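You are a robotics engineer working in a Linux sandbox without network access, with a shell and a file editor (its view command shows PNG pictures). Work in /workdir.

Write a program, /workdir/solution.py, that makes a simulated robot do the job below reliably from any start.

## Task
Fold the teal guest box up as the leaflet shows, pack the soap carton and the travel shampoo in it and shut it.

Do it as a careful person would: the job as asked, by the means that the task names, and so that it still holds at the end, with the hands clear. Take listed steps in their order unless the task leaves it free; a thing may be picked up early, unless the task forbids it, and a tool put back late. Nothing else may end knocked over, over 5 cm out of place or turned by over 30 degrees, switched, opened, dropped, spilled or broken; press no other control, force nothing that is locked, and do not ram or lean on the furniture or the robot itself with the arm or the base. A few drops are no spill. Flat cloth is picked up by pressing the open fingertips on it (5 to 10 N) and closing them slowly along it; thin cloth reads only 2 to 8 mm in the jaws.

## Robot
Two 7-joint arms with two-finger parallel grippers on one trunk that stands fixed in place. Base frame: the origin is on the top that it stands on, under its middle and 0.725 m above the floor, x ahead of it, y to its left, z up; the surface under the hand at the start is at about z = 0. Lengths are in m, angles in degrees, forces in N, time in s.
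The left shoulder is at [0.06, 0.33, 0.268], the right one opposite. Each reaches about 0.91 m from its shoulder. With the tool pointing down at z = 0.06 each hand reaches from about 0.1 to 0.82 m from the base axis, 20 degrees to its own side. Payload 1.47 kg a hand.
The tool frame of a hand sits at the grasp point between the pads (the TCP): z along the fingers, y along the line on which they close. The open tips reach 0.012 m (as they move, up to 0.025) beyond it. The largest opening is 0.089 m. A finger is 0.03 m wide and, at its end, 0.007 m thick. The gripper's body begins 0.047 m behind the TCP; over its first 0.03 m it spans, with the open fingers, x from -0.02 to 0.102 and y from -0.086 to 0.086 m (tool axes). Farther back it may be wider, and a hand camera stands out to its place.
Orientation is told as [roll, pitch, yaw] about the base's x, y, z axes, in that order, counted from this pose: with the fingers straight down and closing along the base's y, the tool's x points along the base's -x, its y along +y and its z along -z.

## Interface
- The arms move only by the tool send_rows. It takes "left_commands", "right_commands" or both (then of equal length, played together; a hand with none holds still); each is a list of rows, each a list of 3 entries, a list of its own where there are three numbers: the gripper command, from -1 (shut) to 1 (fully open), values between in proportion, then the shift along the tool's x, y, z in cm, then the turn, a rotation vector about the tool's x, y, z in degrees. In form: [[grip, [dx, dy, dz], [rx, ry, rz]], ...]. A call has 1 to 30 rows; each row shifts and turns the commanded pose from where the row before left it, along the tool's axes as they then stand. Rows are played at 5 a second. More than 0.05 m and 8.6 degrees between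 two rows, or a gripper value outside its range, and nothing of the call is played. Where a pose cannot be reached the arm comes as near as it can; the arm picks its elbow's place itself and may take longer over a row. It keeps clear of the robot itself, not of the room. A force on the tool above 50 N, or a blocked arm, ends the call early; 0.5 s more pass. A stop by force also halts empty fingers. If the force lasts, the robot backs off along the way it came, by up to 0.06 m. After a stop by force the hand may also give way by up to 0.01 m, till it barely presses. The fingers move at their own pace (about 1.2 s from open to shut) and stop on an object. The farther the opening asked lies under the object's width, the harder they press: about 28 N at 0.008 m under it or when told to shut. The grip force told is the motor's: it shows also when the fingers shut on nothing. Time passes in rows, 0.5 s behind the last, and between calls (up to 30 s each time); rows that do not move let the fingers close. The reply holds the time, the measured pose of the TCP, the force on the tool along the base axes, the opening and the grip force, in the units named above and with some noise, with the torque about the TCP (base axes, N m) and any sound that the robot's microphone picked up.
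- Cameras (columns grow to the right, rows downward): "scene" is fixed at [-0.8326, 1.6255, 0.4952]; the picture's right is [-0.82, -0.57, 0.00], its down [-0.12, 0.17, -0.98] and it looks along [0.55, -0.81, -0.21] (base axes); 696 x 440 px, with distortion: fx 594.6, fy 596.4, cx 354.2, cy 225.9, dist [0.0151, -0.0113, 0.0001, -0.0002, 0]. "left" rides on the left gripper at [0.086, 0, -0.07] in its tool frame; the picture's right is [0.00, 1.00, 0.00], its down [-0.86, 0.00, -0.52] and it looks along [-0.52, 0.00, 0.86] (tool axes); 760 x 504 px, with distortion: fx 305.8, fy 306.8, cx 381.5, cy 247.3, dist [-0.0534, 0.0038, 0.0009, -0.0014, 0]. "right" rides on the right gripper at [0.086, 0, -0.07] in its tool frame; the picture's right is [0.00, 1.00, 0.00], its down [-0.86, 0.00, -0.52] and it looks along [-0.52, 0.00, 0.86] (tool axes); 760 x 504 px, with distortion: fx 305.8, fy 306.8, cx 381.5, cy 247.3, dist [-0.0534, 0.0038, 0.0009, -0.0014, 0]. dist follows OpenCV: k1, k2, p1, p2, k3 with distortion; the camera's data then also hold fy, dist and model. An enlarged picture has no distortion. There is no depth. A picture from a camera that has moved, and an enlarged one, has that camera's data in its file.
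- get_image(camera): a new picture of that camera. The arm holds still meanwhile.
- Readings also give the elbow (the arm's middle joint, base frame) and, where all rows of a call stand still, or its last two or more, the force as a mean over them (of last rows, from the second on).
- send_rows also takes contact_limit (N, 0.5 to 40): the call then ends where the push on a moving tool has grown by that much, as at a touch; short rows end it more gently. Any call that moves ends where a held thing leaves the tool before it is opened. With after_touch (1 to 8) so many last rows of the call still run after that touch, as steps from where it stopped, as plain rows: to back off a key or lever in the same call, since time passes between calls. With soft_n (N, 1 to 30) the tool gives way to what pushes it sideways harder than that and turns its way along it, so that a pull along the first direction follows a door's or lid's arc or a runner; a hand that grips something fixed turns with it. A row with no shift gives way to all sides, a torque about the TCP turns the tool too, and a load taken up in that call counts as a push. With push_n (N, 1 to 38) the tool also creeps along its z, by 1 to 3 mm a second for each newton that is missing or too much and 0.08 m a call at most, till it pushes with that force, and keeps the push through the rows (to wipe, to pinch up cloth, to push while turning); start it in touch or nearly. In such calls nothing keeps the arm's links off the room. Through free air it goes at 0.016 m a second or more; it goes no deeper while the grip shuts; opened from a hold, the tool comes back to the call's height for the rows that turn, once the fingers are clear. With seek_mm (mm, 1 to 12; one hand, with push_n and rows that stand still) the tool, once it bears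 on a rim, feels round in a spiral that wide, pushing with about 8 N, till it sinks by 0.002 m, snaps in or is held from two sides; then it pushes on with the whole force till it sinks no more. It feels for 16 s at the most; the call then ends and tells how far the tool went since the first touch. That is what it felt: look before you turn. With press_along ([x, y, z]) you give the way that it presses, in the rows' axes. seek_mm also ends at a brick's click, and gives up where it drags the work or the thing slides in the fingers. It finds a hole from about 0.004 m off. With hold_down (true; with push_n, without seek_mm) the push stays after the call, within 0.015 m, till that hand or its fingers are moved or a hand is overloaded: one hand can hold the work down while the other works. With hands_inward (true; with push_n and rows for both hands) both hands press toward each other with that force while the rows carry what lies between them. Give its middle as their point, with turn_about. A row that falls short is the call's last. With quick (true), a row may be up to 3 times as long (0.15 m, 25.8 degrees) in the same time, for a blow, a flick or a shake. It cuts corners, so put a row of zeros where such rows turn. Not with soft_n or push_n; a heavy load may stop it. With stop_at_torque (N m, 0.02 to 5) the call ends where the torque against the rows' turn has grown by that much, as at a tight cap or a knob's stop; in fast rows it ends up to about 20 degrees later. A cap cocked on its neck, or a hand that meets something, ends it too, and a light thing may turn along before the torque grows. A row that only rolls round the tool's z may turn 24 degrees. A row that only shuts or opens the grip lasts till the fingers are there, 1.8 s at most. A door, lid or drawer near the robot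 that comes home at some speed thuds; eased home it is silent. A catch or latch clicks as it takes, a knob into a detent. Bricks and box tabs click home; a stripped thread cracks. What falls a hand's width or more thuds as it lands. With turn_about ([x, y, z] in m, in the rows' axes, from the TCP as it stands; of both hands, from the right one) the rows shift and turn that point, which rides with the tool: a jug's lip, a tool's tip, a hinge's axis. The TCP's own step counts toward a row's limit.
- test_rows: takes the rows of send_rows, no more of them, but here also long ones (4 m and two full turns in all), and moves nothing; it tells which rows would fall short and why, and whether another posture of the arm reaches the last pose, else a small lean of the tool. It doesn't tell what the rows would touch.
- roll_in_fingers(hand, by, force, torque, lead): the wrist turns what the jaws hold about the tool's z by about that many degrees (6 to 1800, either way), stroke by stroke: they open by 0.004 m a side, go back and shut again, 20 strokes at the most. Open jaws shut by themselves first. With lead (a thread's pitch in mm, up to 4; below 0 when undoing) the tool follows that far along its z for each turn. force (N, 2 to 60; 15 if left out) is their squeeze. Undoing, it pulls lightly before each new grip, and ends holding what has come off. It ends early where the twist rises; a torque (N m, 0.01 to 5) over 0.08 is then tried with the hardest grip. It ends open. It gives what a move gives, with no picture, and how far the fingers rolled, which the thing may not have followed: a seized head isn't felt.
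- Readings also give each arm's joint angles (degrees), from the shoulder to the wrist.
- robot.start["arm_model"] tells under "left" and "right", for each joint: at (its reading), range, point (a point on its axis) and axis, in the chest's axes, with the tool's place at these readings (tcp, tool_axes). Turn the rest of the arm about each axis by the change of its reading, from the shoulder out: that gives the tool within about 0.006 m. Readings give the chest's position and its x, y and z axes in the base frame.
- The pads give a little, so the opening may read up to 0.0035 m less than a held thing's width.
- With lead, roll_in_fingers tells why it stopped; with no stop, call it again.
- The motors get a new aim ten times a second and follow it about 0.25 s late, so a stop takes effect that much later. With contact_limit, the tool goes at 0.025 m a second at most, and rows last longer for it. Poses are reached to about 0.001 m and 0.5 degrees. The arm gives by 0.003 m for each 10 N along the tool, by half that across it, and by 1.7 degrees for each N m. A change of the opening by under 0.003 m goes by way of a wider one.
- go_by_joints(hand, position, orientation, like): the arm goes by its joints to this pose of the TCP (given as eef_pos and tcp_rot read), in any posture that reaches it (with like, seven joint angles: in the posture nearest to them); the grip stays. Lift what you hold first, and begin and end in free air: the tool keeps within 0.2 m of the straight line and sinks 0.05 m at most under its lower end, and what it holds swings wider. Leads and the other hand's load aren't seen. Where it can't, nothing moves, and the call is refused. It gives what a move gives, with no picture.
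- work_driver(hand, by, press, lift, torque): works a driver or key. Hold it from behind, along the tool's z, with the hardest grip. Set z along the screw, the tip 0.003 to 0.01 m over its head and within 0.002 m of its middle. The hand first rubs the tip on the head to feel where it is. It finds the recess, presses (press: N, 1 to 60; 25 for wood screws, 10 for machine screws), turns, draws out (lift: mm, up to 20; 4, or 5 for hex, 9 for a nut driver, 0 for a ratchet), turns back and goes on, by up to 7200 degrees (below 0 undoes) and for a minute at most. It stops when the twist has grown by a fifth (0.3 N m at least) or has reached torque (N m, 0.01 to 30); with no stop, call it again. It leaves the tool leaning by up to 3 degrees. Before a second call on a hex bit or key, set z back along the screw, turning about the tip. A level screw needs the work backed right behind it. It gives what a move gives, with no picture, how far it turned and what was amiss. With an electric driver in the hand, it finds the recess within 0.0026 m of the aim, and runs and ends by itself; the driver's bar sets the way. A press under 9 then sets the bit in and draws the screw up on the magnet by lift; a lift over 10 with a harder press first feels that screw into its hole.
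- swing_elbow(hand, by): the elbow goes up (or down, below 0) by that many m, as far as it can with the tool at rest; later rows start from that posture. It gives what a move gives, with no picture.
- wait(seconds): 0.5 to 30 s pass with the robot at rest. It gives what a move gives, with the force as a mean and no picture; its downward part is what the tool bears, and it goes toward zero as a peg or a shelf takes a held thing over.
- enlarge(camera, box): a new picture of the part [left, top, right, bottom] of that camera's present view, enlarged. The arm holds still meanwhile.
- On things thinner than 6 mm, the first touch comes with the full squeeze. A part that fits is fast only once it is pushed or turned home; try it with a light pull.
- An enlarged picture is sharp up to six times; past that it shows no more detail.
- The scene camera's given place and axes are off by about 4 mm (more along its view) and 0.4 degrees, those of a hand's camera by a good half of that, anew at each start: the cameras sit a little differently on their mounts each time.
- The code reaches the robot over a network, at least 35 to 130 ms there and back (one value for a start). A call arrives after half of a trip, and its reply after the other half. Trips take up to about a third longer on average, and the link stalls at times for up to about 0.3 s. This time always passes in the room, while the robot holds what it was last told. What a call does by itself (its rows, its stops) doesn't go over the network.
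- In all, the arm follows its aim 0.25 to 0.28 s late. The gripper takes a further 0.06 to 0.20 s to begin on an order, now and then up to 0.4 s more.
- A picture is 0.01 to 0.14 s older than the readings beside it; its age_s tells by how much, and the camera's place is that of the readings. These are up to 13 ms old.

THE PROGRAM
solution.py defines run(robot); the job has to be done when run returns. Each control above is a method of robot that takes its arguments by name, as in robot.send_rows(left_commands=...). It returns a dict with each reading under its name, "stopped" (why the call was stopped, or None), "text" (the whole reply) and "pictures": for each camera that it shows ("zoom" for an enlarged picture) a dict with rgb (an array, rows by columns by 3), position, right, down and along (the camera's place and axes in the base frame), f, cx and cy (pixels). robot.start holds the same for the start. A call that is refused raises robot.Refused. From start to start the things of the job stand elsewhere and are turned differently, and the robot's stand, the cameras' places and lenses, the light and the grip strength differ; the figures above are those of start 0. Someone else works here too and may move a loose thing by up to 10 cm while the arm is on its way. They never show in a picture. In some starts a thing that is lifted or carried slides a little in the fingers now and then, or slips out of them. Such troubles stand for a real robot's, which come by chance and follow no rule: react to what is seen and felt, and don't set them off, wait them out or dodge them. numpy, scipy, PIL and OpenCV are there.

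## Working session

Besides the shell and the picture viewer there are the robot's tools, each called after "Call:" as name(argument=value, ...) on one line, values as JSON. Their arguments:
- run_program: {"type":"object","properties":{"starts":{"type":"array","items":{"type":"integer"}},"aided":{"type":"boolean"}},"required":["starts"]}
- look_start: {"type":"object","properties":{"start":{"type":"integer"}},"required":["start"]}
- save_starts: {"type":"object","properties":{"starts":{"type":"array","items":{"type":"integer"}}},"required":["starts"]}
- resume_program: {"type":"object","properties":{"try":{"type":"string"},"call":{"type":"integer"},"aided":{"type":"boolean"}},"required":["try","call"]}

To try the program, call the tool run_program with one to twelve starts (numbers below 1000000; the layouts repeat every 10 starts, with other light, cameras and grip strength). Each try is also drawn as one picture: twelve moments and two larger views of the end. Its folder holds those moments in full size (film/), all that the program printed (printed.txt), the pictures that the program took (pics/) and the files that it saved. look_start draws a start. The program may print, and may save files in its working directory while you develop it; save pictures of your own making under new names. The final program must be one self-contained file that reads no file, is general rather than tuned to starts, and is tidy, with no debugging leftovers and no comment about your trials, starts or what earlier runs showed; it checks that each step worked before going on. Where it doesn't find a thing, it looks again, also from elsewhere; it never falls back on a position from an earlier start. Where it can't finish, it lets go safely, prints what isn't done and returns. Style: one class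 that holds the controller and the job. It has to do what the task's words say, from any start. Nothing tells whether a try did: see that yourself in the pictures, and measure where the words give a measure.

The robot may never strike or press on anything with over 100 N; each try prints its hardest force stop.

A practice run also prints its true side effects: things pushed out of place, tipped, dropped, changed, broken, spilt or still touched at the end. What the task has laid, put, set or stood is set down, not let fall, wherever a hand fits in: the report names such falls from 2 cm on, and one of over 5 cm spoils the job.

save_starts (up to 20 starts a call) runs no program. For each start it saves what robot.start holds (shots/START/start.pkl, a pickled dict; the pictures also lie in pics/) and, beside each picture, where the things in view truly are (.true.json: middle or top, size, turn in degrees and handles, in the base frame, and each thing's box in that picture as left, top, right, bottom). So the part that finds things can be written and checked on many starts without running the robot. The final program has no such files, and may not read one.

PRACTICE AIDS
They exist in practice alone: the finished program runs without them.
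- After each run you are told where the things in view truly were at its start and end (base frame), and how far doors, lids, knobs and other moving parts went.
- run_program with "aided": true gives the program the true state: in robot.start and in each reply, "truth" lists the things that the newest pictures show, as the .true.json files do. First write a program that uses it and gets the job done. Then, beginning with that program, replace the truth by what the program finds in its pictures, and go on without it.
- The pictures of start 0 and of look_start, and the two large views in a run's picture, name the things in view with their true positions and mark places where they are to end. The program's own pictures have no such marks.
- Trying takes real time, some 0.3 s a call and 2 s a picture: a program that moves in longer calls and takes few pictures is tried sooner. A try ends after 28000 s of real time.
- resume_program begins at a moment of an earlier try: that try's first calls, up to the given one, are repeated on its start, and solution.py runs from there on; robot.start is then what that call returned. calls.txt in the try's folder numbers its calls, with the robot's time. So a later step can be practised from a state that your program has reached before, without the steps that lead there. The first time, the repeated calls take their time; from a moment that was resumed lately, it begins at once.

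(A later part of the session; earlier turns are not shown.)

View /workdir/runs/049_start604/film.png

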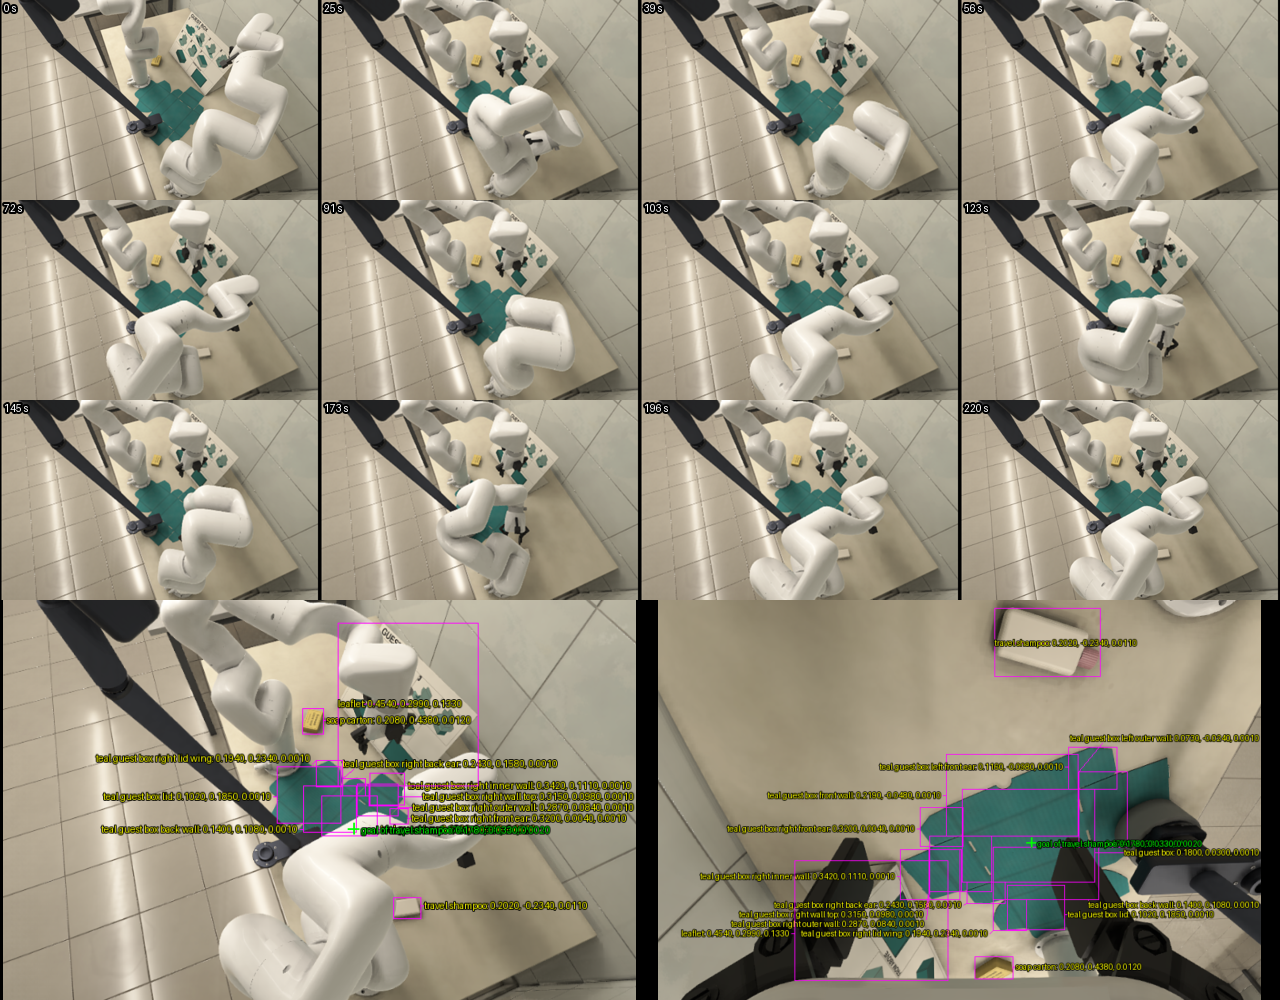

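```bash
cd /workdir; cat dev/src/25_see.py
```

```text
    # ------------------------------------------------------------------ reading pictures

    def view(self, hand):
        shot = self.listen(self.robot.get_image(camera=hand))["pictures"][hand]
        lens = np.array([[shot["f"], 0, shot["cx"]], [0, shot["fy"], shot["cy"]], [0, 0, 1]])
        rgb = cv2.undistort(shot["rgb"], lens, np.array(shot["dist"])).astype(np.float32)
        some = rgb[::8, ::8].reshape(-1, 3)
        table = np.median(some[(some[:, 1] < 1.3 * some[:, 0]) & (some[:, 1] > 80)], axis=0)
        red, green, blue = cv2.split(cv2.GaussianBlur(rgb / table, (0, 0), 0.8))
        teal = (green - red) / (green + red + 0.05) * (blue < 1.45 * green + 0.02)
        yellow = (green - blue) / (green + blue + 0.1)
        shares = {"box": (teal - 0.08) / 0.14,
                  "soap": np.minimum(0.15 - abs(yellow - 0.195), 0.17 - 3 * teal) / 0.09,
                  "shampoo": np.minimum(-teal - 0.025, 0.02 - 2 * yellow) / 0.06}
        view = View(hand, np.array(shot["position"]), np.array([shot[axis] for axis in ("right", "down", "along")]),
                    lens, None, None, None)
        dark = cv2.morphologyEx(np.uint8((green < 0.36) & (teal < 0.12)), cv2.MORPH_OPEN, np.ones((9, 9)))
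        hidden = (cv2.dilate(dark, np.ones((5, 5))) | self.robot_in(view, dark.shape)) > 0
        colours = {name: np.where(hidden & (share < 0.5), 0, np.clip(2 * share - 1, -1, 1)).astype(np.float32)
                   for name, share in shares.items()}
        for name in ITEMS:
            colours[name][shares["box"] > 0.5] = -0.2
            colours["box"][shares[name] > 0.5] = 0
        colours["box"] = cv2.resize(colours["box"], None, fx=0.25, fy=0.25, interpolation=cv2.INTER_AREA)
        tint = cv2.GaussianBlur(green - red, (0, 0), 0.8)
        strongest = cv2.dilate(tint * (teal > 0.15), np.ones((9, 9)))
        slopes = np.dstack([cv2.Sobel(tint, -1, *order, scale=1 / 8) / np.maximum(strongest, 0.04) * (strongest > 0.02)
                            for order in ((1, 0), (0, 1))])
        return view._replace(hidden=hidden & (teal < 0.15), slopes=slopes, colours=colours)

    def robot_in(self, view, shape):
        """A mask of where the robot's own pale parts stand in a view."""
        mask, other = np.zeros(shape, np.uint8), self.measured(OTHER[view.hand])
        mask[int(0.9 * shape[0]):] = 1
        parts = [(other.tip - other.axes[:, 2] * back, 0.05) for back in np.arange(0.11, 0.35, 0.03)]
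        parts += [(other.tip + other.axes @ [x, 0, -0.11], 0.033) for x in (-0.04, 0.06, 0.09)]
        feet = [(self.shoulder(hand) * [1, 1, 0], 0.065) for hand in HANDS] + [(X * 0.005, 0.055)]
        parts += [(foot + Z * z, radius if z < 0.02 else 0.05) for foot, radius in feet for z in np.arange(0, 0.2, 0.03)]
        ring = np.array([(cosd(a), sind(a), 0) for a in range(0, 360, 30)])
        for middle, radius in parts:
            outline = middle + radius * (ring if middle[2] < 0.02 else ring @ tool(Y + 0.01 * Z, middle - view.place).T)
            pixels, depths = self.project(view, outline)
            if depths.min() > 0.01:
                cv2.fillPoly(mask, [pixels.astype(np.int32)], 1)
        return mask

    def mounted(self, view):
        """The camera's place and axes, with what is known of how it sits on its mount."""
        mount = self.mounts[view.hand]
        return view.place + mount[:3] @ view.axes, cv2.Rodrigues(mount[3:])[0].T @ view.axes

    def project(self, view, points):
        """The pixels and the depths of points."""
        place, axes = self.mounted(view)
        seen = (points - place) @ (view.lens @ axes).T
        return seen[:, :2] / np.maximum(seen[:, 2:], 0.005), seen[:, 2]

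    def rays(self, view, pixels):
        return np.c_[pixels, np.ones(len(pixels))] @ np.linalg.inv(view.lens).T @ self.mounted(view)[1]

    def agreement(self, views, name, parts):
        """How much of a thing's colour its parts cover, less what else they cover. Parts are (outline, coloured)."""
        total, breaks = 0.0, np.cumsum([len(outline) for outline, _ in parts])
        for view in views:
            colour = view.colours[name]
            scale = colour.shape[1] / view.hidden.shape[1]
            pixels = (self.project(view, np.vstack([outline for outline, _ in parts]))[0] + 0.5) * scale - 0.5
            left, top = np.clip(pixels.min(axis=0), 0, colour.shape[::-1]).astype(int)
            right, bottom = np.clip(pixels.max(axis=0) + 2, 0, colour.shape[::-1]).astype(int)
            if right <= left or bottom <= top:
                continue
            mask, corners = np.zeros((bottom - top, right - left), np.uint8), np.int32(16 * (pixels - [left, top]))
            shapes = [(corners[end - len(outline):end], outline, coloured) for end, (outline, coloured) in zip(breaks, parts)]
            if name != "box":
                shapes.sort(key=lambda shape: -np.linalg.norm(shape[1].mean(axis=0) - view.place))
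            for shape, _, coloured in shapes:
                cv2.fillPoly(mask, [shape if name == "box" else cv2.convexHull(shape)], coloured, shift=4)
            total += float(np.sum(mask * colour[top:bottom, left:right]))
        return total

    @staticmethod
    def climb(merit, starts, steps, keep=1):
        """The best place near the `keep` best of the starts, and its merit."""
        found = []
        for start in sorted(starts, key=merit)[-keep:]:
            options = {"initial_simplex": np.vstack([start, start + np.diag(steps)]), "maxfev": 70}
            found.append(minimize(lambda place: -merit(place), start, method="Nelder-Mead", options=options))
        best = min(found, key=lambda result: result.fun)
        return best.x, -best.fun

    # ------------------------------------------------------------------ finding the box

    def panel_frames(self, folds):
        """Each panel's turn and shift (mm) in the box's own axes."""
        placed = self.placements(folds)
        return (np.array([placed[name][part] for name in NAMES]) for part in (0, 1))

    def traced(self, folds):
        """The points of all panels' outlines, in metres along the box's own axes."""
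        frames, origins = self.panel_frames(folds)
        points = (np.einsum("nij,nj->ni", frames[EDGES.panel], EDGES.point) + origins[EDGES.panel]) / 1000
        return [points[EDGES.outline == number] for number in range(len(NAMES))]

    def cover(self, views, outlines, place):
        """The agreement of the box with the views when it stands at `place`: x, y and yaw."""
        frame, centre = turn(Z, place[2]), np.r_[place[:2], 0.0]
        return self.agreement(views, "box", [(outline @ frame.T + centre, 1) for outline in outlines])

    def place(self):
        return np.r_[self.centre[:2], heading(self.axes[:, 0])]

    def search_box(self, views, starts, keep):
        """Takes the best place near the starts, if it is clearly better than the expected one."""
        outlines = self.traced(self.folds)
        place, merit = self.climb(lambda place: self.cover(views, outlines, place), starts, [0.012, 0.012, 5], keep)
        if self.centre is None or merit > self.cover(views, outlines, self.place()) + 100:
            self.set_frame(place, place[2])

    def search_folds(self, views):
        """Takes the state, on the way from the folds last seen to the expected ones, that the views show."""
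        shares, before = np.linspace(-0.1, 1.2, 27), self.last_seen
        states = [{name: before[name] + share * (self.folds[name] - before[name]) for name in NAMES} for share in shares]
        merits = [self.cover(views, self.traced(folds), self.place()) for folds in states]
        self.folds = states[np.argmax(merits - 60 * np.sqrt(abs(shares - 1)))]

    def scan_folds(self, views, likely):
        """Tries each fold over its whole range, both with the next panel turning along and with it keeping its slope."""
        for name in (name for name in NAMES if self.doubt(name) > 0.1):
            angles = np.r_[self.folds[name], likely[name], np.arange(-64 if name == "lid" else -8, 121, 8)]
            following = [other for other in NAMES if BLANK[other].parent == name and BLANK[other].out @ BLANK[name].out > 0]
            options = [{**self.folds, name: angle, **{other: self.folds[other] + self.folds[name] - angle for other in kept}}
                       for kept in [[]] + [following] * bool(following) for angle in angles]
            self.folds = max(options, key=lambda folds: self.cover(views, self.traced(folds), self.place())
                             - 5 * np.sqrt(abs(folds[name] - likely[name])))

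    def first_hits(self, eye, rays, frames, origins):
        """The depth at which each ray meets the box, and the panel that it meets."""
        depths, panels = np.full(len(rays), np.inf), np.full(len(rays), -1)
        for number, (frame, origin) in enumerate(zip(frames, origins)):
            start, along = 1000 * (eye - origin) @ frame, 1000 * rays @ frame
            depth = (CARD / 2 - start[2]) / (along[:, 2] + 1e-9)
            hit = (depth > 0) & (depth < depths) & (panel_at(start + depth[:, None] * along) == number)
            depths[hit], panels[hit] = depth[hit], number
        return depths, panels

    def visible_edges(self, view, frames, origins):
        """Where teal should end in a view: points, their panels, the ways across, and which are on the outline.

        It ends at the outline of a face and, where a brown cut edge lies before more card, at that edge's far side.
        """
        eye, own = self.mounted(view)[0], frames[EDGES.panel]
        outs, faces = np.einsum("nij,nj->ni", own, EDGES.out), own[:, :, 2]
        points = np.einsum("nij,nj->ni", own, EDGES.point) / 1000 + origins[EDGES.panel]
        points += outs * np.select([EDGES.cut, points[:, 2] < 0.003], [0.0, -0.0008], 0.0005)[:, None]
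        sight = (eye - points) / np.linalg.norm(eye - points, axis=1)[:, None]
        facing, cut_shows = np.sum(faces * sight, axis=1), EDGES.cut & (np.sum(outs * sight, axis=1) > 0.4)
        faces = faces * np.sign(facing)[:, None] * CARD / 2000
        pixels, depths = self.project(view, points)
        across = (self.project(view, points + np.cross(faces, outs))[0] - pixels)[:, ::-1] * [1, -1]
        outward = np.where(cut_shows[:, None], -faces, 0.001 * outs)
        across *= np.sign(np.sum(across * (self.project(view, points + outward)[0] - pixels), axis=1))[:, None]
        across /= np.linalg.norm(across, axis=1)[:, None] + 1e-9
        near, far = (self.project(view, points + side * faces)[0] for side in (1, -1))
        before, inside = self.first_hits(eye, self.rays(view, near - 3 * across), frames, origins)
        behind, beyond = (self.first_hits(eye, self.rays(view, far + out * across), frames, origins)[0] for out in (3, 10))
        outermost = np.isinf(behind) & np.isinf(beyond)
        on_card = cut_shows & np.isfinite(behind) & (behind > depths + 0.004) & (before > depths - 0.004)
        at_face = (inside == EDGES.panel) & (abs(facing) > 0.15) & (np.isinf(behind) | on_card)
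        apart = pixels[at_face, None] - pixels[cut_shows]
        at_face[at_face] = ~np.any((abs(np.sum(apart * across[cut_shows], axis=2)) < 3 + 0.6 / depths[cut_shows])
                                   & (np.linalg.norm(apart, axis=2) < 4 + 1.3 / depths[cut_shows])
                                   & (depths[at_face, None] > depths[cut_shows] + 0.008), axis=1)
        return (np.r_[(points + faces)[at_face], (points - faces)[on_card]], np.r_[EDGES.panel[at_face], EDGES.panel[on_card]],
                np.r_[across[at_face], -across[on_card]], np.r_[outermost[at_face], outermost[on_card]])

    @staticmethod
    def end_of_teal(view, pixels, across, reach):
        """How far from each pixel, along `across` and within `reach`, the teal falls off; NaN if it does not."""
        steps = np.arange(-reach - 1, reach + 2)
        lines = np.float32(pixels[:, None] + steps[:, None] * across[:, None])
        slopes = cv2.remap(view.slopes, lines, None, cv2.INTER_LINEAR)
        covered = cv2.remap(np.uint8(view.hidden), np.float32(lines + 3 * across[:, None]), None, cv2.INTER_NEAREST)
        falls = -np.einsum("nsi,ni->ns", slopes, across)
        aslant = abs(np.einsum("nsi,ni->ns", slopes, across[:, ::-1] * [1, -1]))
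        before, peak, after = falls[:, :-2], falls[:, 1:-1], falls[:, 2:]
        merit = (peak - aslant[:, 1:-1]) * ((peak >= before) & (peak > after) & (covered[:, 1:-1] == 0))
        best = np.arange(len(pixels)), np.argmax(merit * (1 - 0.5 * abs(steps[1:-1]) / reach), axis=1)
        offsets = steps[1:-1][best[1]] + ((after - before) / (4 * peak - 2 * before - 2 * after + 1e-9))[best]
        return np.where(merit[best] > 0.08, offsets, np.nan)

    def match_edges(self, view, reach):
        """For points on the box's edges: how many pixels off the view has them, and how they move with the box's
        place, its folds and the camera's mount. Also their depths, and which of them lie on the box's outline."""
        frames, origins = self.panel_frames(self.folds)
        frames, origins = self.axes @ frames, self.centre + origins @ self.axes.T / 1000
        points, panels, across, outermost = self.visible_edges(view, frames, origins)
        pixels, depths = self.project(view, points)
        used = np.flatnonzero((depths > 0.03) & np.all((pixels > 4) & (pixels + 5 < view.hidden.shape[::-1]), axis=1))
        used = used[~view.hidden[tuple(np.int32(pixels + 3 * across)[used].T[::-1])]]
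        points, panels, across, outermost, pixels, depths = (
            values[used] for values in (points, panels, across, outermost, pixels, depths))
        offsets = self.end_of_teal(view, pixels, across, reach) if len(used) else np.zeros(0)
        eye, axes = self.mounted(view)
        lens_axes = view.lens @ axes
        pull = (across @ lens_axes[:2] - np.outer(np.sum(across * pixels, axis=1), lens_axes[2])) / depths[:, None]
        pivots = np.einsum("nij,nj->ni", frames, [panel.crease for panel in BLANK.values()]) / 1000 + origins
        hinges = np.einsum("nij,nj->ni", frames, np.cross([panel.out for panel in BLANK.values()], Z))
        by_fold = np.einsum("nki,ni->nk", np.cross(hinges, points[:, None] - pivots), pull) * HANGS_ON[panels]
        changes = np.c_[pull[:, :2], np.radians(np.cross(points - self.centre, pull)[:, 2]), np.radians(by_fold),
                        -pull @ axes.T, -np.cross(points - eye, pull) @ axes.T]
        return offsets, changes, depths, outermost

    def follow_box(self, views):
        """Fits the box near its expected state. Returns how many points of its outline are found, and of how many."""
        expected, changed = self.folds, self.folds != self.last_seen
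        for _ in range(1 + changed):
            self.search_box(views, [self.place()], 1)
            if changed:
                self.folds = expected
                self.search_folds(views)
        return self.fit_nearby(views)

    def fit_nearby(self, views):
        mounts, found = self.mounts, self.fit_box(views, [0.003, 0.003, 1.5] + [self.doubt(name) for name in NAMES], 0.2)
        self.mounts = mounts
        return found

    def find_box(self, views):
        """Looks for the box everywhere and in every state. The flat blank also shows how the cameras sit."""
        everywhere = [np.array([x, y, yaw]) for x in (0.1, 0.2, 0.3) for y in np.arange(-0.3, 0.31, 0.075)
                      for yaw in range(-180, 180, 20)]
        expected, options = (self.centre, self.axes, self.folds, self.mounts), []
        if self.centre is None:
            self.search_box(views, everywhere, 6)
            found, looked_for = self.fit_box(views, [0.02, 0.02, 10] + [0.001] * len(NAMES), 1.0)
            options.append((found / max(looked_for, 100), self.centre, self.axes, self.folds, self.mounts))
        else:
            for starts in ([self.place()], everywhere):
                for folds in (expected[2], self.last_seen):
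                    self.centre, self.axes, self.folds, self.mounts = *expected[:2], folds, expected[3]
                    self.search_box(views, starts, 4)
                    for _ in range(2):
                        self.scan_folds(views, folds)
                        self.search_box(views, [self.place()], 1)
                    found, looked_for = self.fit_box(views, [0.005, 0.005, 3] + [2 * self.doubt(name) for name in NAMES], 0.2)
                    options.append((found / max(looked_for, 100), self.centre, self.axes, self.folds, expected[3]))
                if max(option[0] for option in options) > 0.8:
                    break
        share, *best = max(options, key=lambda option: option[0])
        self.log('   <find_box', [round(option[0], 2) for option in options])  #dbg
        self.centre, self.axes, self.folds, self.mounts = best if share > GOOD_FIT else expected
        if share > GOOD_FIT:
            self.last_seen = dict(self.folds)
        return share > GOOD_FIT

    def doubt(self, name):
        """How far a fold may be from its expected angle."""
        if name == "floor" or kind(name) in SIDE_WALL and name[1] in self.locked:
            return 0.01
        return 1.0 if self.lies_flat(name) else 1.5 if self.locked and name in ("front", "back") else 4.0

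    def fit_box(self, views, doubt, mount_doubt):
        """Moves the box's place and folds, within their `doubt`, onto the edges in the views.

        Returns how many points of its outline are found there, and how many are in view.
        """
        def state():
            return np.r_[self.place(), [self.folds[name] for name in NAMES], self.mounts["left"], self.mounts["right"]]

        expected, spread = state(), np.r_[doubt, mount_doubt * np.tile(MOUNT_DOUBT, 2)]
        for reach in (14, 14, 9, 6, 4, 4):
            off = expected - state()
            off[2] = wrap(off[2])
            matrix, vector, found = np.diag(spread ** -2.0), off * spread ** -2.0, []
            for view in views:
                offsets, changes, depths, outermost = self.match_edges(view, reach)
                mount = np.zeros((len(offsets), 12))
                mount[:, 6 * HANDS.index(view.hand):][:, :6] = changes[:, -6:]
                changes, noise = np.c_[changes[:, :-6], mount], 0.5 + 0.12 / depths
                weights = np.nan_to_num(0.25 / (noise ** 2 + (offsets * 3 / reach) ** 2))
                matrix += (changes.T * weights) @ changes
                vector += changes.T @ (weights * np.nan_to_num(offsets))
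                found += list((abs(offsets) < 2.5 * noise)[outermost])
            new = state() + spread * np.linalg.solve(matrix * np.outer(spread, spread), vector * spread)
            self.set_frame(new, new[2])
            self.folds = dict(zip(NAMES, new[3:-12].tolist()))
            self.mounts = dict(zip(HANDS, new[-12:].reshape(2, 6)))
        return sum(found), len(found)

    # ------------------------------------------------------------------ finding soap and shampoo

    def colour_spots(self, views, name):
        """The places on the table over which the views show patches of an item's colour, largest first."""
        spots = []
        for view in views:
            mask = cv2.morphologyEx(np.uint8(view.colours[name] > 0.3), cv2.MORPH_OPEN, np.ones((3, 3)))
            _, _, stats, middles = cv2.connectedComponentsWithStats(mask)
            for area, ray in zip(stats[1:, cv2.CC_STAT_AREA], self.rays(view, middles[1:])):
                spot = view.place + ray * (0.015 - view.place[2]) / min(ray[2], -1e-6)
                if area > 12 and -0.08 < spot[0] < 0.5 and abs(spot[1]) < 0.9:
                    spots.append((area, spot[:2]))
        return [spot for _, spot in sorted(spots, key=lambda spot: -spot[0])]

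    def fit_item(self, views, name, size, starts):
        """The best place for an item near the starts: how many pixels bear it out, and the item."""
        parts = item_parts(name, size)

        def cover(place, views=views):
            frame, centre = turn(Z, place[2]), np.r_[place[:2], size[2] / 2]
            return self.agreement(views, name, [(outline @ frame.T + centre, tint) for outline, tint in parts])

        place = self.climb(cover, starts, [0.008, 0.008, 8], 4)[0]
        if name == "shampoo":       # its cap alone does not tell which way it lies
            cap = place[:2] + 0.415 * size[0] * np.array([cosd(place[2]), sind(place[2])])
            round_cap = [np.r_[cap - 0.415 * size[0] * np.array([cosd(yaw), sind(yaw)]), yaw] for yaw in range(0, 360, 4)]
            place = self.climb(cover, [place, max(round_cap, key=cover)], [0.003, 0.003, 3], 2)[0]
        place, merit = self.climb(cover, [place], [0.003, 0.003, 3])
        area = cover(place, [view._replace(colours={name: abs(view.colours[name])}) for view in views])
        self.log(f'   <item {name} {place.round(3)} {size[1]} merit {merit:.0f} area {area:.0f}')  #dbg
        return merit * (merit > 0.4 * area), Item(np.r_[place[:2], size[2] / 2], place[2], size)

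    def find_item(self, views, name, share=1.0):
        """Notes where an item lies, flat or on its side. False if the views do not show enough of it."""
        known, spots = self.items.get(name), self.colour_spots(views, name)[:5]
        if not spots:
            return False
        length, width, height = known.size if known else ITEMS[name]
        starts = [np.r_[spot - offset * length * np.array([cosd(yaw), sind(yaw)]), yaw] for spot in spots
                  for offset in ((0.42, -0.4) if name == "shampoo" else (0.1,)) for yaw in range(0, 360, 12)]
        guesses = [(1.0, (length, width, height), starts), (0.78, (length, height, width), starts)]
        if known:
            guesses.append((1.25, known.size, [np.r_[known.centre[:2], known.yaw]]))
        found = [(trust, *self.fit_item(views, name, size, starts)) for trust, size, starts in guesses]
        _, merit, item = max(found, key=lambda option: option[0] * option[1])
        if merit > share * ENOUGH_OF[name]:
            self.items[name] = item
        return merit > share * ENOUGH_OF[name]

    def slid_in_fingers(self, view, name, cap):
        """How far (m) a held item's middle lies from the fingertips along the hand's x; its cap is on the side `cap`."""
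        hand, parts = self.measured(view.hand), item_parts(name, self.items[name].size)

        def cover(slide):
            frame = hand.axes @ turn(Y, slide[2]) @ np.diag([cap, 1, 1])
            centre = hand.tip + hand.axes @ [slide[0], 0, slide[1]]
            return self.agreement([view], name, [(outline @ frame.T + centre, tint) for outline, tint in parts])

        starts = [np.array([along, 0.0, pitch]) for along in np.arange(-0.024, 0.025, 0.006) for pitch in (-15, 0, 15)]
        slide = self.climb(lambda slide: cover(slide) * (1 - abs(slide) @ [0, 5, 0.002]), starts, [0.003, 0.003, 4], 2)[0]
        self.log(f'   <slid {name} {slide.round(4)} {cover(slide):.0f}')  #dbg
        return slide[0]
```

```bash
cd /workdir; cat dev/src/30_look.py dev/src/80_job.py;  P=1 W=220 dev/lg.sh 049_start603 355 412 'way|test' | cut -c1-200 | head -120
```

```text
    # ------------------------------------------------------------------ looking

    def look(self, view):
        """Brings the box's place and folds up to date. False if the view speaks against what is expected."""
        expected, in_view = (self.centre, self.axes, self.folds), self.match_edges(view, 4)[3].sum()
        found, looked_for = self.follow_box([view])
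        if looked_for < 18:
            self.centre, self.axes, self.folds = expected
            found, looked_for = self.fit_nearby([view])
        self.dbg_look(found, looked_for, in_view)  #dbg
        if found < max(18, GOOD_FIT * looked_for):
            self.centre, self.axes, self.folds = expected
            return in_view < 40
        self.last_seen = dict(self.folds)
        return True

    def confirm(self, hand):
        if not self.look(self.view(hand)):
            raise Failed("the box does not look as it should")

    def check_box(self, hand):
        """Looks at the box just before touching it, and gives the step up if it has been moved."""
        before = [self.at(u, v) for u in (-150, 150) for v in (-100, 100)]
        self.confirm(hand)
        after = [self.at(u, v) for u in (-150, 150) for v in (-100, 100)]
        if np.linalg.norm(np.subtract(after, before), axis=1).max() > 0.015:
            raise Failed("the box is not where it was")

    def check_item(self, hand, name):
        before = self.items[name]
        if not self.find_item([self.view(hand)], name):
            raise Failed(f"the {name} is not to be seen where it was")
        now = self.items[name]
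        turned = wrap(now.yaw - before.yaw) if name == "shampoo" else wrap(2 * (now.yaw - before.yaw)) / 2
        self.items[name] = now._replace(yaw=before.yaw + turned)
        if np.linalg.norm(now.centre - before.centre) > 0.025 or abs(turned) > 15 or now.size != before.size:
            raise Failed(f"the {name} is not where it was")

    def clear_height(self):
        """A height at which fingertips pass over all of the box."""
        return max(0.1, self.corners()[:, 2].max() + 0.035)

    def overview(self, hand):
        pose = Pose(np.array([0.31, self.centre[1], 0.25]), tool(X), OPEN)
        self.make_room(hand, pose.tip)
        self.travel(hand, pose, 0.25)
        self.confirm(hand)

    def survey(self):
        """Looks from one place after another till all that is lost is found."""
        views, clear = [], self.clear_height()
        for x, y, z, outward, share in VIEWPOINTS:
            hands = sorted((hand for hand in HANDS if self.room[hand] > y + 0.1),
                           key=lambda hand: SIDE[hand] * self.aim[hand].tip[1])
            for hand in hands:
                pose = Pose(np.array([x, SIDE[hand] * y, max(z, clear)]), tool(turn(Z, SIDE[hand] * outward) @ X), OPEN)
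                self.travel(hand, pose, max(self.aim[hand].tip[2], clear))
            views += [self.view(hand) for hand in hands]
            if hands and len(views) > 2:
                self.lost = {name for name in sorted(self.lost)
                             if not (self.find_box(views) if name == "box" else self.find_item(views, name, share))}
                self.dbg_state('survey')  #dbg
                if not self.lost:
                    return
        raise GiveUp(f"the {min(self.lost)} is nowhere to be seen")

    # ------------------------------------------------------------------ the job

    def repeat(self, action, done, trouble, tries=3):
        """Does `action` till `done()` holds. After each mishap the hands let go and all is looked at anew."""
        for tries_left in range(tries, -1, -1):
            try:
                if self.unsure:
                    self.hands_off()
                    self.survey()
                    self.unsure = False
                if done():
                    return
                if tries_left:
                    action()
            except (Failed, self.robot.Refused) as mishap:
                print(f"Looking again: {mishap}.")
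                self.log('   <%d> MISHAP' % self.robot.n, mishap)  #dbg
                self.lost.add("box")
                self.unsure = True
        raise GiveUp(trouble)

    def hands_off(self):
        """Sets down or lets go of whatever the hands hold, and lifts them clear."""
        if self.held:
            with suppress(Failed):
                self.check_held()
                self.put_aside()
        if self.held:
            self.touch_down(self.held.hand, floor=0.004, speed=0.025)
            with suppress(Failed):
                self.release()
        for hand in HANDS:
            self.resync(hand)
            if 0.0008 < self.width(hand) < 0.01:
                self.set_gap(hand, 0.035)
        for hand in HANDS:
            self.rise(hand, self.clear_height())
        apart = self.aim["left"].tip - self.aim["right"].tip
        if np.linalg.norm(apart) < 0.2:
            aside = 0.04 * unit(apart * [1, 1, 0])
            forward = X * np.clip(0.29 - min(pose.tip[0] for pose in self.aim.values()), 0.0, 0.07)
            self.play({hand: self.line(self.aim[hand], [self.shifted(hand, forward + SIDE[hand] * aside)]) for hand in HANDS})

    def find_things(self):
        """Finds all things, and chooses the work place: an arm has room as far out as it stood or a thing lies."""
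        self.repeat(self.survey, lambda: not self.lost, "the hands cannot look round")
        for hand in HANDS:
            self.room[hand] = max(self.room[hand], *(SIDE[hand] * item.centre[1] + 0.05 for item in self.items.values()))
        self.work_y = 0.025 * sum(SIDE[hand] for hand in HANDS if self.roomy(hand))
        self.roomy_side = 1 if self.work_y >= 0 else -1

    def do(self):
        steps = [("find the box, the soap and the shampoo", self.find_things),
                 ("clear the work place", self.clear_place),
                 ("crease the front wall", self.crease_front_wall),
                 ("crease the front ears", self.crease_front_ears),
                 ("crease the back ears and the side walls", self.crease_side_flaps),
                 ("set up and lock the walls", self.set_up_walls),
                 ("pack the soap and the shampoo", self.pack),
                 ("crease the lid's flaps", self.prepare_lid),
                 ("shut the lid", self.close_box)]
        try:
            while steps:
                steps[0][1]()
                self.log('   <%d> DONE' % self.robot.n, steps[0][0])  #dbg
                steps.pop(0)
            print("The box is folded, packed and shut.")
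        except GiveUp as trouble:
            print(f"Stopped: {trouble}. Not done: {'; '.join(what for what, _ in steps)}.")
        self.hands_off()
355 rise<release<put_in_box r p=[0.281 -0.059 0.101] e=[-0.7 -0.1 0.7]/0 F=[0.1,-0.3,-0.4] w=57.7 
 <356> release: box=[0.285,-0.03,0.001] yaw=86.0 tilt=0 BW=89 FW=86 LBE=90 LFE=90 LIW=91 LOW=90 LWT=89 L=-40 RBE=90 RIW=92 ROW=90 RWT=89
 (356) ok 42/47(47) err 0.5 -0.6 0.4 {'soap'}
 <item soap [0.282 -0.057 -3.771] 0.052 merit 10765 area 11063
 <item soap [0.289 -0.059 201.873] 0.024 merit 7153 area 7900
 <item soap [0.282 -0.057 -2.864] 0.052 merit 10765 area 11080
 <test right [0.169 -0.51 0.091] right hand would fall short: row 1 (row 1: the arm would meet the robot's body; short by 0.16 m and 53.0 degrees; another posture of the arm reaches the last pose)
 <test right [0.169 -0.51 0.011] right hand would fall short: row 1 (row 1: joint 2,4 at its end (1 is at the shoulder); short by 0.209 m and 68.0 degrees; another posture of the arm reaches the last 
 <way shampoo right 1 0 0 0.002
 <pick shampoo right 1 0
359 travel<pick<pack_one r p=[0.281 -0.059 0.1] e=[-0.4 -0. 0.2]/0 F=[-0.3,0.0,-0.1] w=67.3 
 <route right [0.001]
360 by_joints<travel<pick r p=[0.169 -0.51 0.1] e=[-0.1 -0.1 0.4]/0 F=[0.7,-0.2,-0.9] w=67.3 
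361 travel<pick<pack_one r p=[0.168 -0.51 0.091] e=[-0.4 0.3 -0.2]/0 F=[1.1,0.7,-0.7] w=67.3 
 <362> check_item<pick: box=[0.285,-0.03,0.001] yaw=86.0 tilt=0 BW=89 FW=86 LWT=89 L=-40 RBE=90 RFE=90 RIW=92 ROW=90 RWT=89
 <item shampoo [0.167 -0.509 202.508] 0.042 merit 1684 area 1771
 <item shampoo [0.164 -0.508 204.427] 0.022 merit 1239 area 1381
 <item shampoo [0.166 -0.509 202.469] 0.042 merit 1677 area 1757
363 pick<pack_one r p=[0.167 -0.508 0.055] e=[0.2 0.5 -0.6]/0 F=[-0.7,-0.6,0.3] w=67.3 
364 pick<pack_one r p=[0.166 -0.508 0.011] e=[-0.8 0.3 -0.3]/0 F=[0.3,0.1,-0.4] w=67.3 
365 set_gap<pick<pack_one r p=[0.166 -0.509 0.011] e=[-0.2 0. -0.3]/0 F=[0.3,-0.6,-0.8] w=41.9 
366 pick<pack_one r p=[0.166 -0.508 0.061] e=[-0.2 0.2 -0.3]/0 F=[1.1,0.7,-1.6] w=41.9 
367 rise<travel<bring_over r p=[0.166 -0.508 0.09] e=[-0.3 0.4 -0.2]/0 F=[0.6,-0.7,-0.1] w=41.9 
 <route right [0.031,0.002]
368 by_joints<travel<bring_over r p=[0.3 -0.231 0.1] e=[0. 0.1 0.2]/0 F=[-0.2,-0.3,-0.1] w=32.3 ght hand): the held thing left the tool
369 by_joints<travel<bring_over r p=[0.286 0.005 0.09] e=[0.1 0.3 0.1]/0 F=[-0.2,0.5,0.0] w=32.3 
 <369> MISHAP the shampoo has slipped from the fingers
370 rise<hands_off l p=[0.288 0.251 0.22] e=[-0.7 -0.1 0.2]/0 F=[0.6,1.0,-0.7] w=59.8 
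371 rise<hands_off r p=[0.286 0.004 0.22] e=[-0.6 -1. 1.2]/0 F=[0.2,-0.1,-0.1] w=32.3 
372 by_joints<true_up<rise r p=[0.287 0.005 0.219] e=[0.5 -0.2 -0.1]/0 F=[-0.4,0.7,0.7] w=32.3 
373 travel<survey r p=[0.299 -0.16 0.239] e=[-0.6 0. -0.6]/0 F=[0.8,0.4,1.0] w=88.8 
374 travel<survey l p=[0.289 0.25 0.219] e=[-0.3 -0.5 0.1]/0 F=[0.3,0.0,-0.1] w=88.9 
 <route left [0.001]
375 by_joints<travel<survey l p=[0.3 0.16 0.24] e=[0.2 -0.5 -0.2]/0 F=[0.0,1.2,0.3] w=88.9 
 <376> survey: box=[0.285,-0.03,0.001] yaw=86.0 tilt=0 LBE=90 LFE=90 LIW=91 LOW=90 LWT=89 L=-40 RIW=92 ROW=90 RWT=89
 <377> survey: box=[0.285,-0.03,0.001] yaw=86.0 tilt=0 LBE=90 LFE=90 LIW=91 LOW=90 LWT=89 L=-40 RIW=92 ROW=90 RWT=89
 <route left [0.001]
378 by_joints<travel<survey l p=[0.291 0.14 0.24] e=[0.5 0.1 -0.3]/0 F=[-0.8,0.1,0.3] w=88.9 
379 travel<survey l p=[0.291 0.14 0.219] e=[0.5 -0.1 -0.5]/0 F=[0.0,0.4,0.3] w=88.9 
380 travel<survey r p=[0.29 -0.14 0.219] e=[-0.1 0.4 -0.]/0 F=[-0.5,0.0,0.4] w=88.8 
 <381> survey: box=[0.285,-0.03,0.001] yaw=86.0 tilt=0 LBE=90 LFE=90 LIW=91 LOW=90 LWT=89 L=-40 RIW=92 ROW=90 RWT=89
 <382> survey: box=[0.285,-0.03,0.001] yaw=86.0 tilt=0 LBE=90 LFE=90 LIW=91 LOW=90 LWT=89 L=-40 RIW=92 ROW=90 RWT=89
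 <find_box [np.float64(0.88),np.float64(0.88)]
 <item shampoo [0.28 -0.38 14.418] 0.042 merit -419 area 817
 <item shampoo [0.309 -0.407 253.22] 0.022 merit -109 area 109
 <item shampoo [0.124 -0.478 268.] 0.042 merit -358 area 358
 (382) survey err 0.1 0.5 0.3 soap:[0 1] shampoo:[-165 -195] {'shampoo'}
 <route right [0.001]
383 by_joints<travel<survey r p=[0.29 -0.48 0.26] e=[0.1 -0.2 0.2]/0 F=[-0.1,0.3,-0.1] w=88.8 
 <384> survey: box=[0.285,-0.03,0.001] yaw=86.0 tilt=0 BW=89 FW=86 LWT=89 L=-40 RBE=90 RFE=90 RIW=92 ROW=90 RWT=89
 <item shampoo [0.28 -0.375 203.679] 0.042 merit -671 area 1469
 <item shampoo [0.321 -0.312 273.008] 0.022 merit 368 area 783
 <item shampoo [-0.001 -0.386 209.734] 0.042 merit -64 area 64
 (384) survey err 0.1 0.5 0.3 soap:[0 1] shampoo:[-10 2] 
 <test right [0.321 -0.312 0.1] every row is in reach
 <test right [0.321 -0.312 0.02] every row is in reach
 <way shampoo right 1 0 0 0.017
 <pick shampoo right 1 0
387 travel<pick<pack_one r p=[0.321 -0.312 0.1] e=[-0.6 -0.1 -0.5]/0 F=[0.2,-1.5,-0.2] w=47.6 
 <388> check_item<pick: box=[0.285,-0.03,0.001] yaw=86.0 tilt=0 LBE=90 LFE=90 LIW=91 LOW=90 LWT=89 L=-40 RBE=90 RFE=90 RIW=92 ROW=90 RWT=89
 <item shampoo [0.33 -0.312 261.491] 0.022 merit 1161 area 1246
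 <item shampoo [0.315 -0.397 80.] 0.042 merit 987 area 987
 <item shampoo [0.337 -0.314 252.246] 0.022 merit 1156 area 1238
 <388> MISHAP the shampoo is not where it was
389 rise<hands_off r p=[0.319 -0.312 0.22] e=[-1.4 -0.4 1.3]/0 F=[-0.5,-0.4,0.4] w=47.6 
390 by_joints<true_up<rise r p=[0.32 -0.312 0.219] e=[-0.4 0.2 0.2]/0 F=[-0.3,-0.4,-0.6] w=47.6 
 <route left [0.001]
391 by_joints<travel<survey l p=[0.3 0.16 0.24] e=[0.1 0.3 -0.4]/0 F=[0.2,0.3,-0.2] w=88.9 
392 travel<survey r p=[0.3 -0.16 0.24] e=[0.1 0.4 -0.3]/0 F=[0.0,-0.8,1.0] w=89.0 
 <393> survey: box=[0.285,-0.03,0.001] yaw=86.0 tilt=0 LBE=90 LFE=90 LIW=91 LOW=90 LWT=89 L=-40 RIW=92 ROW=90 RWT=89
 <394> survey: box=[0.285,-0.03,0.001] yaw=86.0 tilt=0 LBE=90 LFE=90 LIW=91 LOW=90 LWT=89 L=-40 RIW=92 ROW=90 RWT=89
 <route left [0.001]
395 by_joints<travel<survey l p=[0.29 0.14 0.239] e=[0.1 -0.2 -0.9]/0 F=[-0.3,0.3,-0.7] w=88.9 
396 travel<survey l p=[0.29 0.141 0.218] e=[-0. 0.6 -0.6]/0 F=[0.4,0.0,-1.2] w=88.9 
 <route right [0.001]
397 by_joints<travel<survey r p=[0.29 -0.14 0.24] e=[0.1 -0.2 -0.2]/0 F=[0.6,-0.1,-0.1] w=89.0 
398 travel<survey r p=[0.29 -0.14 0.219] e=[0.3 -0.1 0.2]/0 F=[0.0,-0.4,0.3] w=89.0 
 <399> survey: box=[0.285,-0.03,0.001] yaw=86.0 tilt=0 LBE=90 LFE=90 LIW=91 LOW=90 LWT=89 L=-40 RIW=92 ROW=90 RWT=89
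 <400> survey: box=[0.285,-0.03,0.001] yaw=86.0 tilt=0 LBE=90 LFE=90 LIW=91 LOW=90 LWT=89 L=-40 RIW=92 ROW=90 RWT=89
 <find_box [np.float64(0.88),np.float64(0.88)]
 <item shampoo [0.315 -0.418 253.968] 0.022 merit -88 area 88
 <item shampoo [0.283 -0.387 28.381] 0.042 merit -413 area 813
 <item shampoo [0.338 -0.314 252.366] 0.022 merit 5 area 305
 (400) survey err -0.0 0.3 0.3 soap:[0 1] shampoo:[6 0] {'shampoo'}
 <route right [0.001]
401 by_joints<travel<survey r p=[0.29 -0.48 0.26] e=[-0.3 -0.3 -0.2]/0 F=[0.2,0.2,-0.1] w=89.0 
 <402> survey: box=[0.285,-0.03,0.001] yaw=86.0 tilt=0 BW=89 FW=86 LWT=89 L=-40 RBE=90 RFE=90 RIW=92 ROW=90 RWT=89
 <item shampoo [0.331 -0.313 259.405] 0.022 merit 387 area 765
 <item shampoo [0.283 -0.378 207.136] 0.042 merit -656 area 1479
 <item shampoo [0.332 -0.312 259.912] 0.022 merit 380 area 788
 (402) survey err -0.0 0.3 0.3 soap:[0 1] shampoo:[1 2] 
 <test right [0.332 -0.312 0.1] every row is in reach
 <test right [0.332 -0.312 0.02] every row is in reach
 <way shampoo right 1 0 0 0.021
 <pick shampoo right 1 0
405 travel<pick<pack_one r p=[0.333 -0.313 0.1] e=[0.9 -0.1 -0.5]/0 F=[0.6,0.8,-0.1] w=47.0 
 <406> check_item<pick: box=[0.285,-0.03,0.001] yaw=86.0 tilt=0 LBE=90 LFE=90 LIW=91 LOW=90 LWT=89 L=-40 RBE=90 RFE=90 RIW=92 ROW=90 RWT=89
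 <item shampoo [0.331 -0.312 258.864] 0.022 merit 1211 area 1227
 <item shampoo [0.312 -0.396 74.126] 0.042 merit 993 area 994
 <item shampoo [0.33 -0.312 260.443] 0.022 merit 1208 area 1235
407 pick<pack_one r p=[0.33 -0.312 0.064] e=[-0.1 0.6 -0.8]/0 F=[-0.4,-0.1,0.0] w=47.0 
408 pick<pack_one r p=[0.331 -0.312 0.019] e=[0.2 -0.2 -1.]/0 F=[-0.1,0.2,-0.2] w=47.0 
409 set_gap<pick<pack_one r p=[0.331 -0.312 0.019] e=[0.6 0.3 -0.6]/0 F=[0.0,0.8,0.7] w=22.1 
410 pick<pack_one r p=[0.33 -0.312 0.069] e=[-0.4 -0. -0.7]/0 F=[-0.5,0.2,-1.1] w=22.1 
411 travel<park<make_room l p=[0.29 0.251 0.12] e=[-0.4 1.2 -0.4]/0 F=[0.0,1.1,0.1] w=88.9 
412 rise<travel<bring_over r p=[0.329 -0.311 0.099] e=[-1.2 0.8 0.1]/0 F=[-0.4,-0.6,0.1] w=22.1 
 <route right [0.009,0.003]
```

```bash
cd /workdir; ls runs/049_start604/looks | head -50 | tr '\n' ' '; grep -n "def item_parts" -A22 dev/src/00_head.py; grep -n "ENOUGH_OF\|^ITEMS\|^LEANS\|^VIEWPOINTS" -A1 dev/src/00_head.py; cat dev/sheet.py; ls dev/v
```

```text
004.pkl 004.png 005.pkl 005.png 011.pkl 011.png 012.pkl 012.png 023.pkl 023.png 033.pkl 033.png 034.pkl 034.png 038.pkl 038.png 039.pkl 039.png 046.pkl 046.png 053.pkl 053.png 054.pkl 054.png 058.pkl 058.png 059.pkl 059.png 068.pkl 068.png 075.pkl 075.png 076.pkl 076.png 080.pkl 080.png 081.pkl 081.png 090.pkl 090.png 097.pkl 097.png 098.pkl 098.png 103.pkl 103.png 104.pkl 104.png 113.pkl 113.png 141:def item_parts(name, size):
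142-    """The corners of an item's convex parts about its middle, and whether each part has the item's colour."""
143-    def block(xs, ys=(-0.5, 0.5), zs=(-0.5, 0.5)):
144-        corners = np.array([(x, y, z) for x in xs for y in ys for z in zs]) * ITEMS[name]
145-        return corners if size[1] > size[2] else corners[:, [0, 2, 1]]
146-
147-    if name == "soap":
148-        return [(block((-0.5, 0.5)), 1)]
149-    cap = np.array([(x * size[0], 0.009 * cosd(a), 0.009 * sind(a)) for x in (0.33, 0.5) for a in range(0, 360, 45)])
150-    bands = [(np.vstack([block([x], (-0.45, 0.45), [face * z]) for x, z in ((-0.485, 0.35), (-0.385, 0.5))]), 1)
151-             for face in (-1, 1)]
152-    return [(cap, 1), (block((-0.385, 0.33)), 0), (block((-0.485, -0.385)), 0)] + bands
153-
154-
155-class Failed(Exception):
156-    """A step did not work and may be tried again."""
157-
158-
159-class GiveUp(Exception):
160-    """A step did not work, even when tried again."""
161-
162-
163-def turn(axis, degrees):
38:ITEMS = {"soap": (0.082, 0.052, 0.024), "shampoo": (0.103, 0.042, 0.022)}
39:ENOUGH_OF = {"soap": 2000, "shampoo": 260}      # pixels of its colour that place an item well
40-GOOD_FIT = 0.67             # the share of the box's outline that a view must bear out
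--
44:LEANS = {0: (0.0, 0.026), 15: (0.0, 0.026), 30: (0.02, 0.026), 42: (0.02, 0.022), 52: (0.026, 0.016), 62: (0.028, 0.016)}
45-MOUNT_DOUBT = (0.0025, 0.0025, 0.004, 0.005, 0.005, 0.005)   # how far (m, radians) a hand's camera may sit askew
--
48:VIEWPOINTS = ((0.3, 0.16, 0.24, 0, 1), (0.29, 0.14, 0.21, 90, 1), (0.29, 0.48, 0.26, 0, 1), (0.3, 0.3, 0.3, -35, 1),
49-              (0.25, 0.6, 0.22, 10, 1), (0.37, 0.15, 0.33, 25, 0.35))
"""sheet.py RUN out.png n1 n2 ... : hand-camera looks side by side"""
import sys,cv2,numpy as np,pickle
run=sys.argv[1]; ims=[]
for n in sys.argv[3:]:
    r,n=(n.split(':') if ':' in n else (run,n))
    im=cv2.imread(f'/workdir/runs/{r}/looks/{int(n):03d}.png'); d=pickle.load(open(f'/workdir/runs/{r}/looks/{int(n):03d}.pkl','rb'))
    cv2.putText(im,f"{r[4:]} {n} {d['tag']} {d['hand']}",(5,20),0,0.6,(0,0,255),2); ims.append(im)
c=2 if len(ims)<=4 else 3
while len(ims)%c: ims.append(0*ims[0])
s=np.vstack([np.hstack(ims[i:i+c]) for i in range(0,len(ims),c)])
if s.shape[1]>1600: s=cv2.resize(s,None,fx=1600/s.shape[1],fy=1600/s.shape[1],interpolation=cv2.INTER_AREA)
cv2.imwrite(sys.argv[2],s)
acc.py
bad.py
data.py
grid.py
hand.py
inb.py
it0.py
it1.py
it10.py
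it2.py
it3.py
it4.py
it5.py
it6.py
it7.py
it8.py
it9.py
lab.py
mv.py
ov.py
ov2.py
reach.py
reach2.py
sp.py
surv.py
syn.py
t2.py
t3.py
track.py
```

```bash
cd /workdir; python3 dev/sheet.py 049_start604 /tmp/a.png 23 34 39 46 68 90; python3 -c "
from PIL import Image; print(Image.open('/tmp/a.png').size)"
```

```text
(1600, 707)
```

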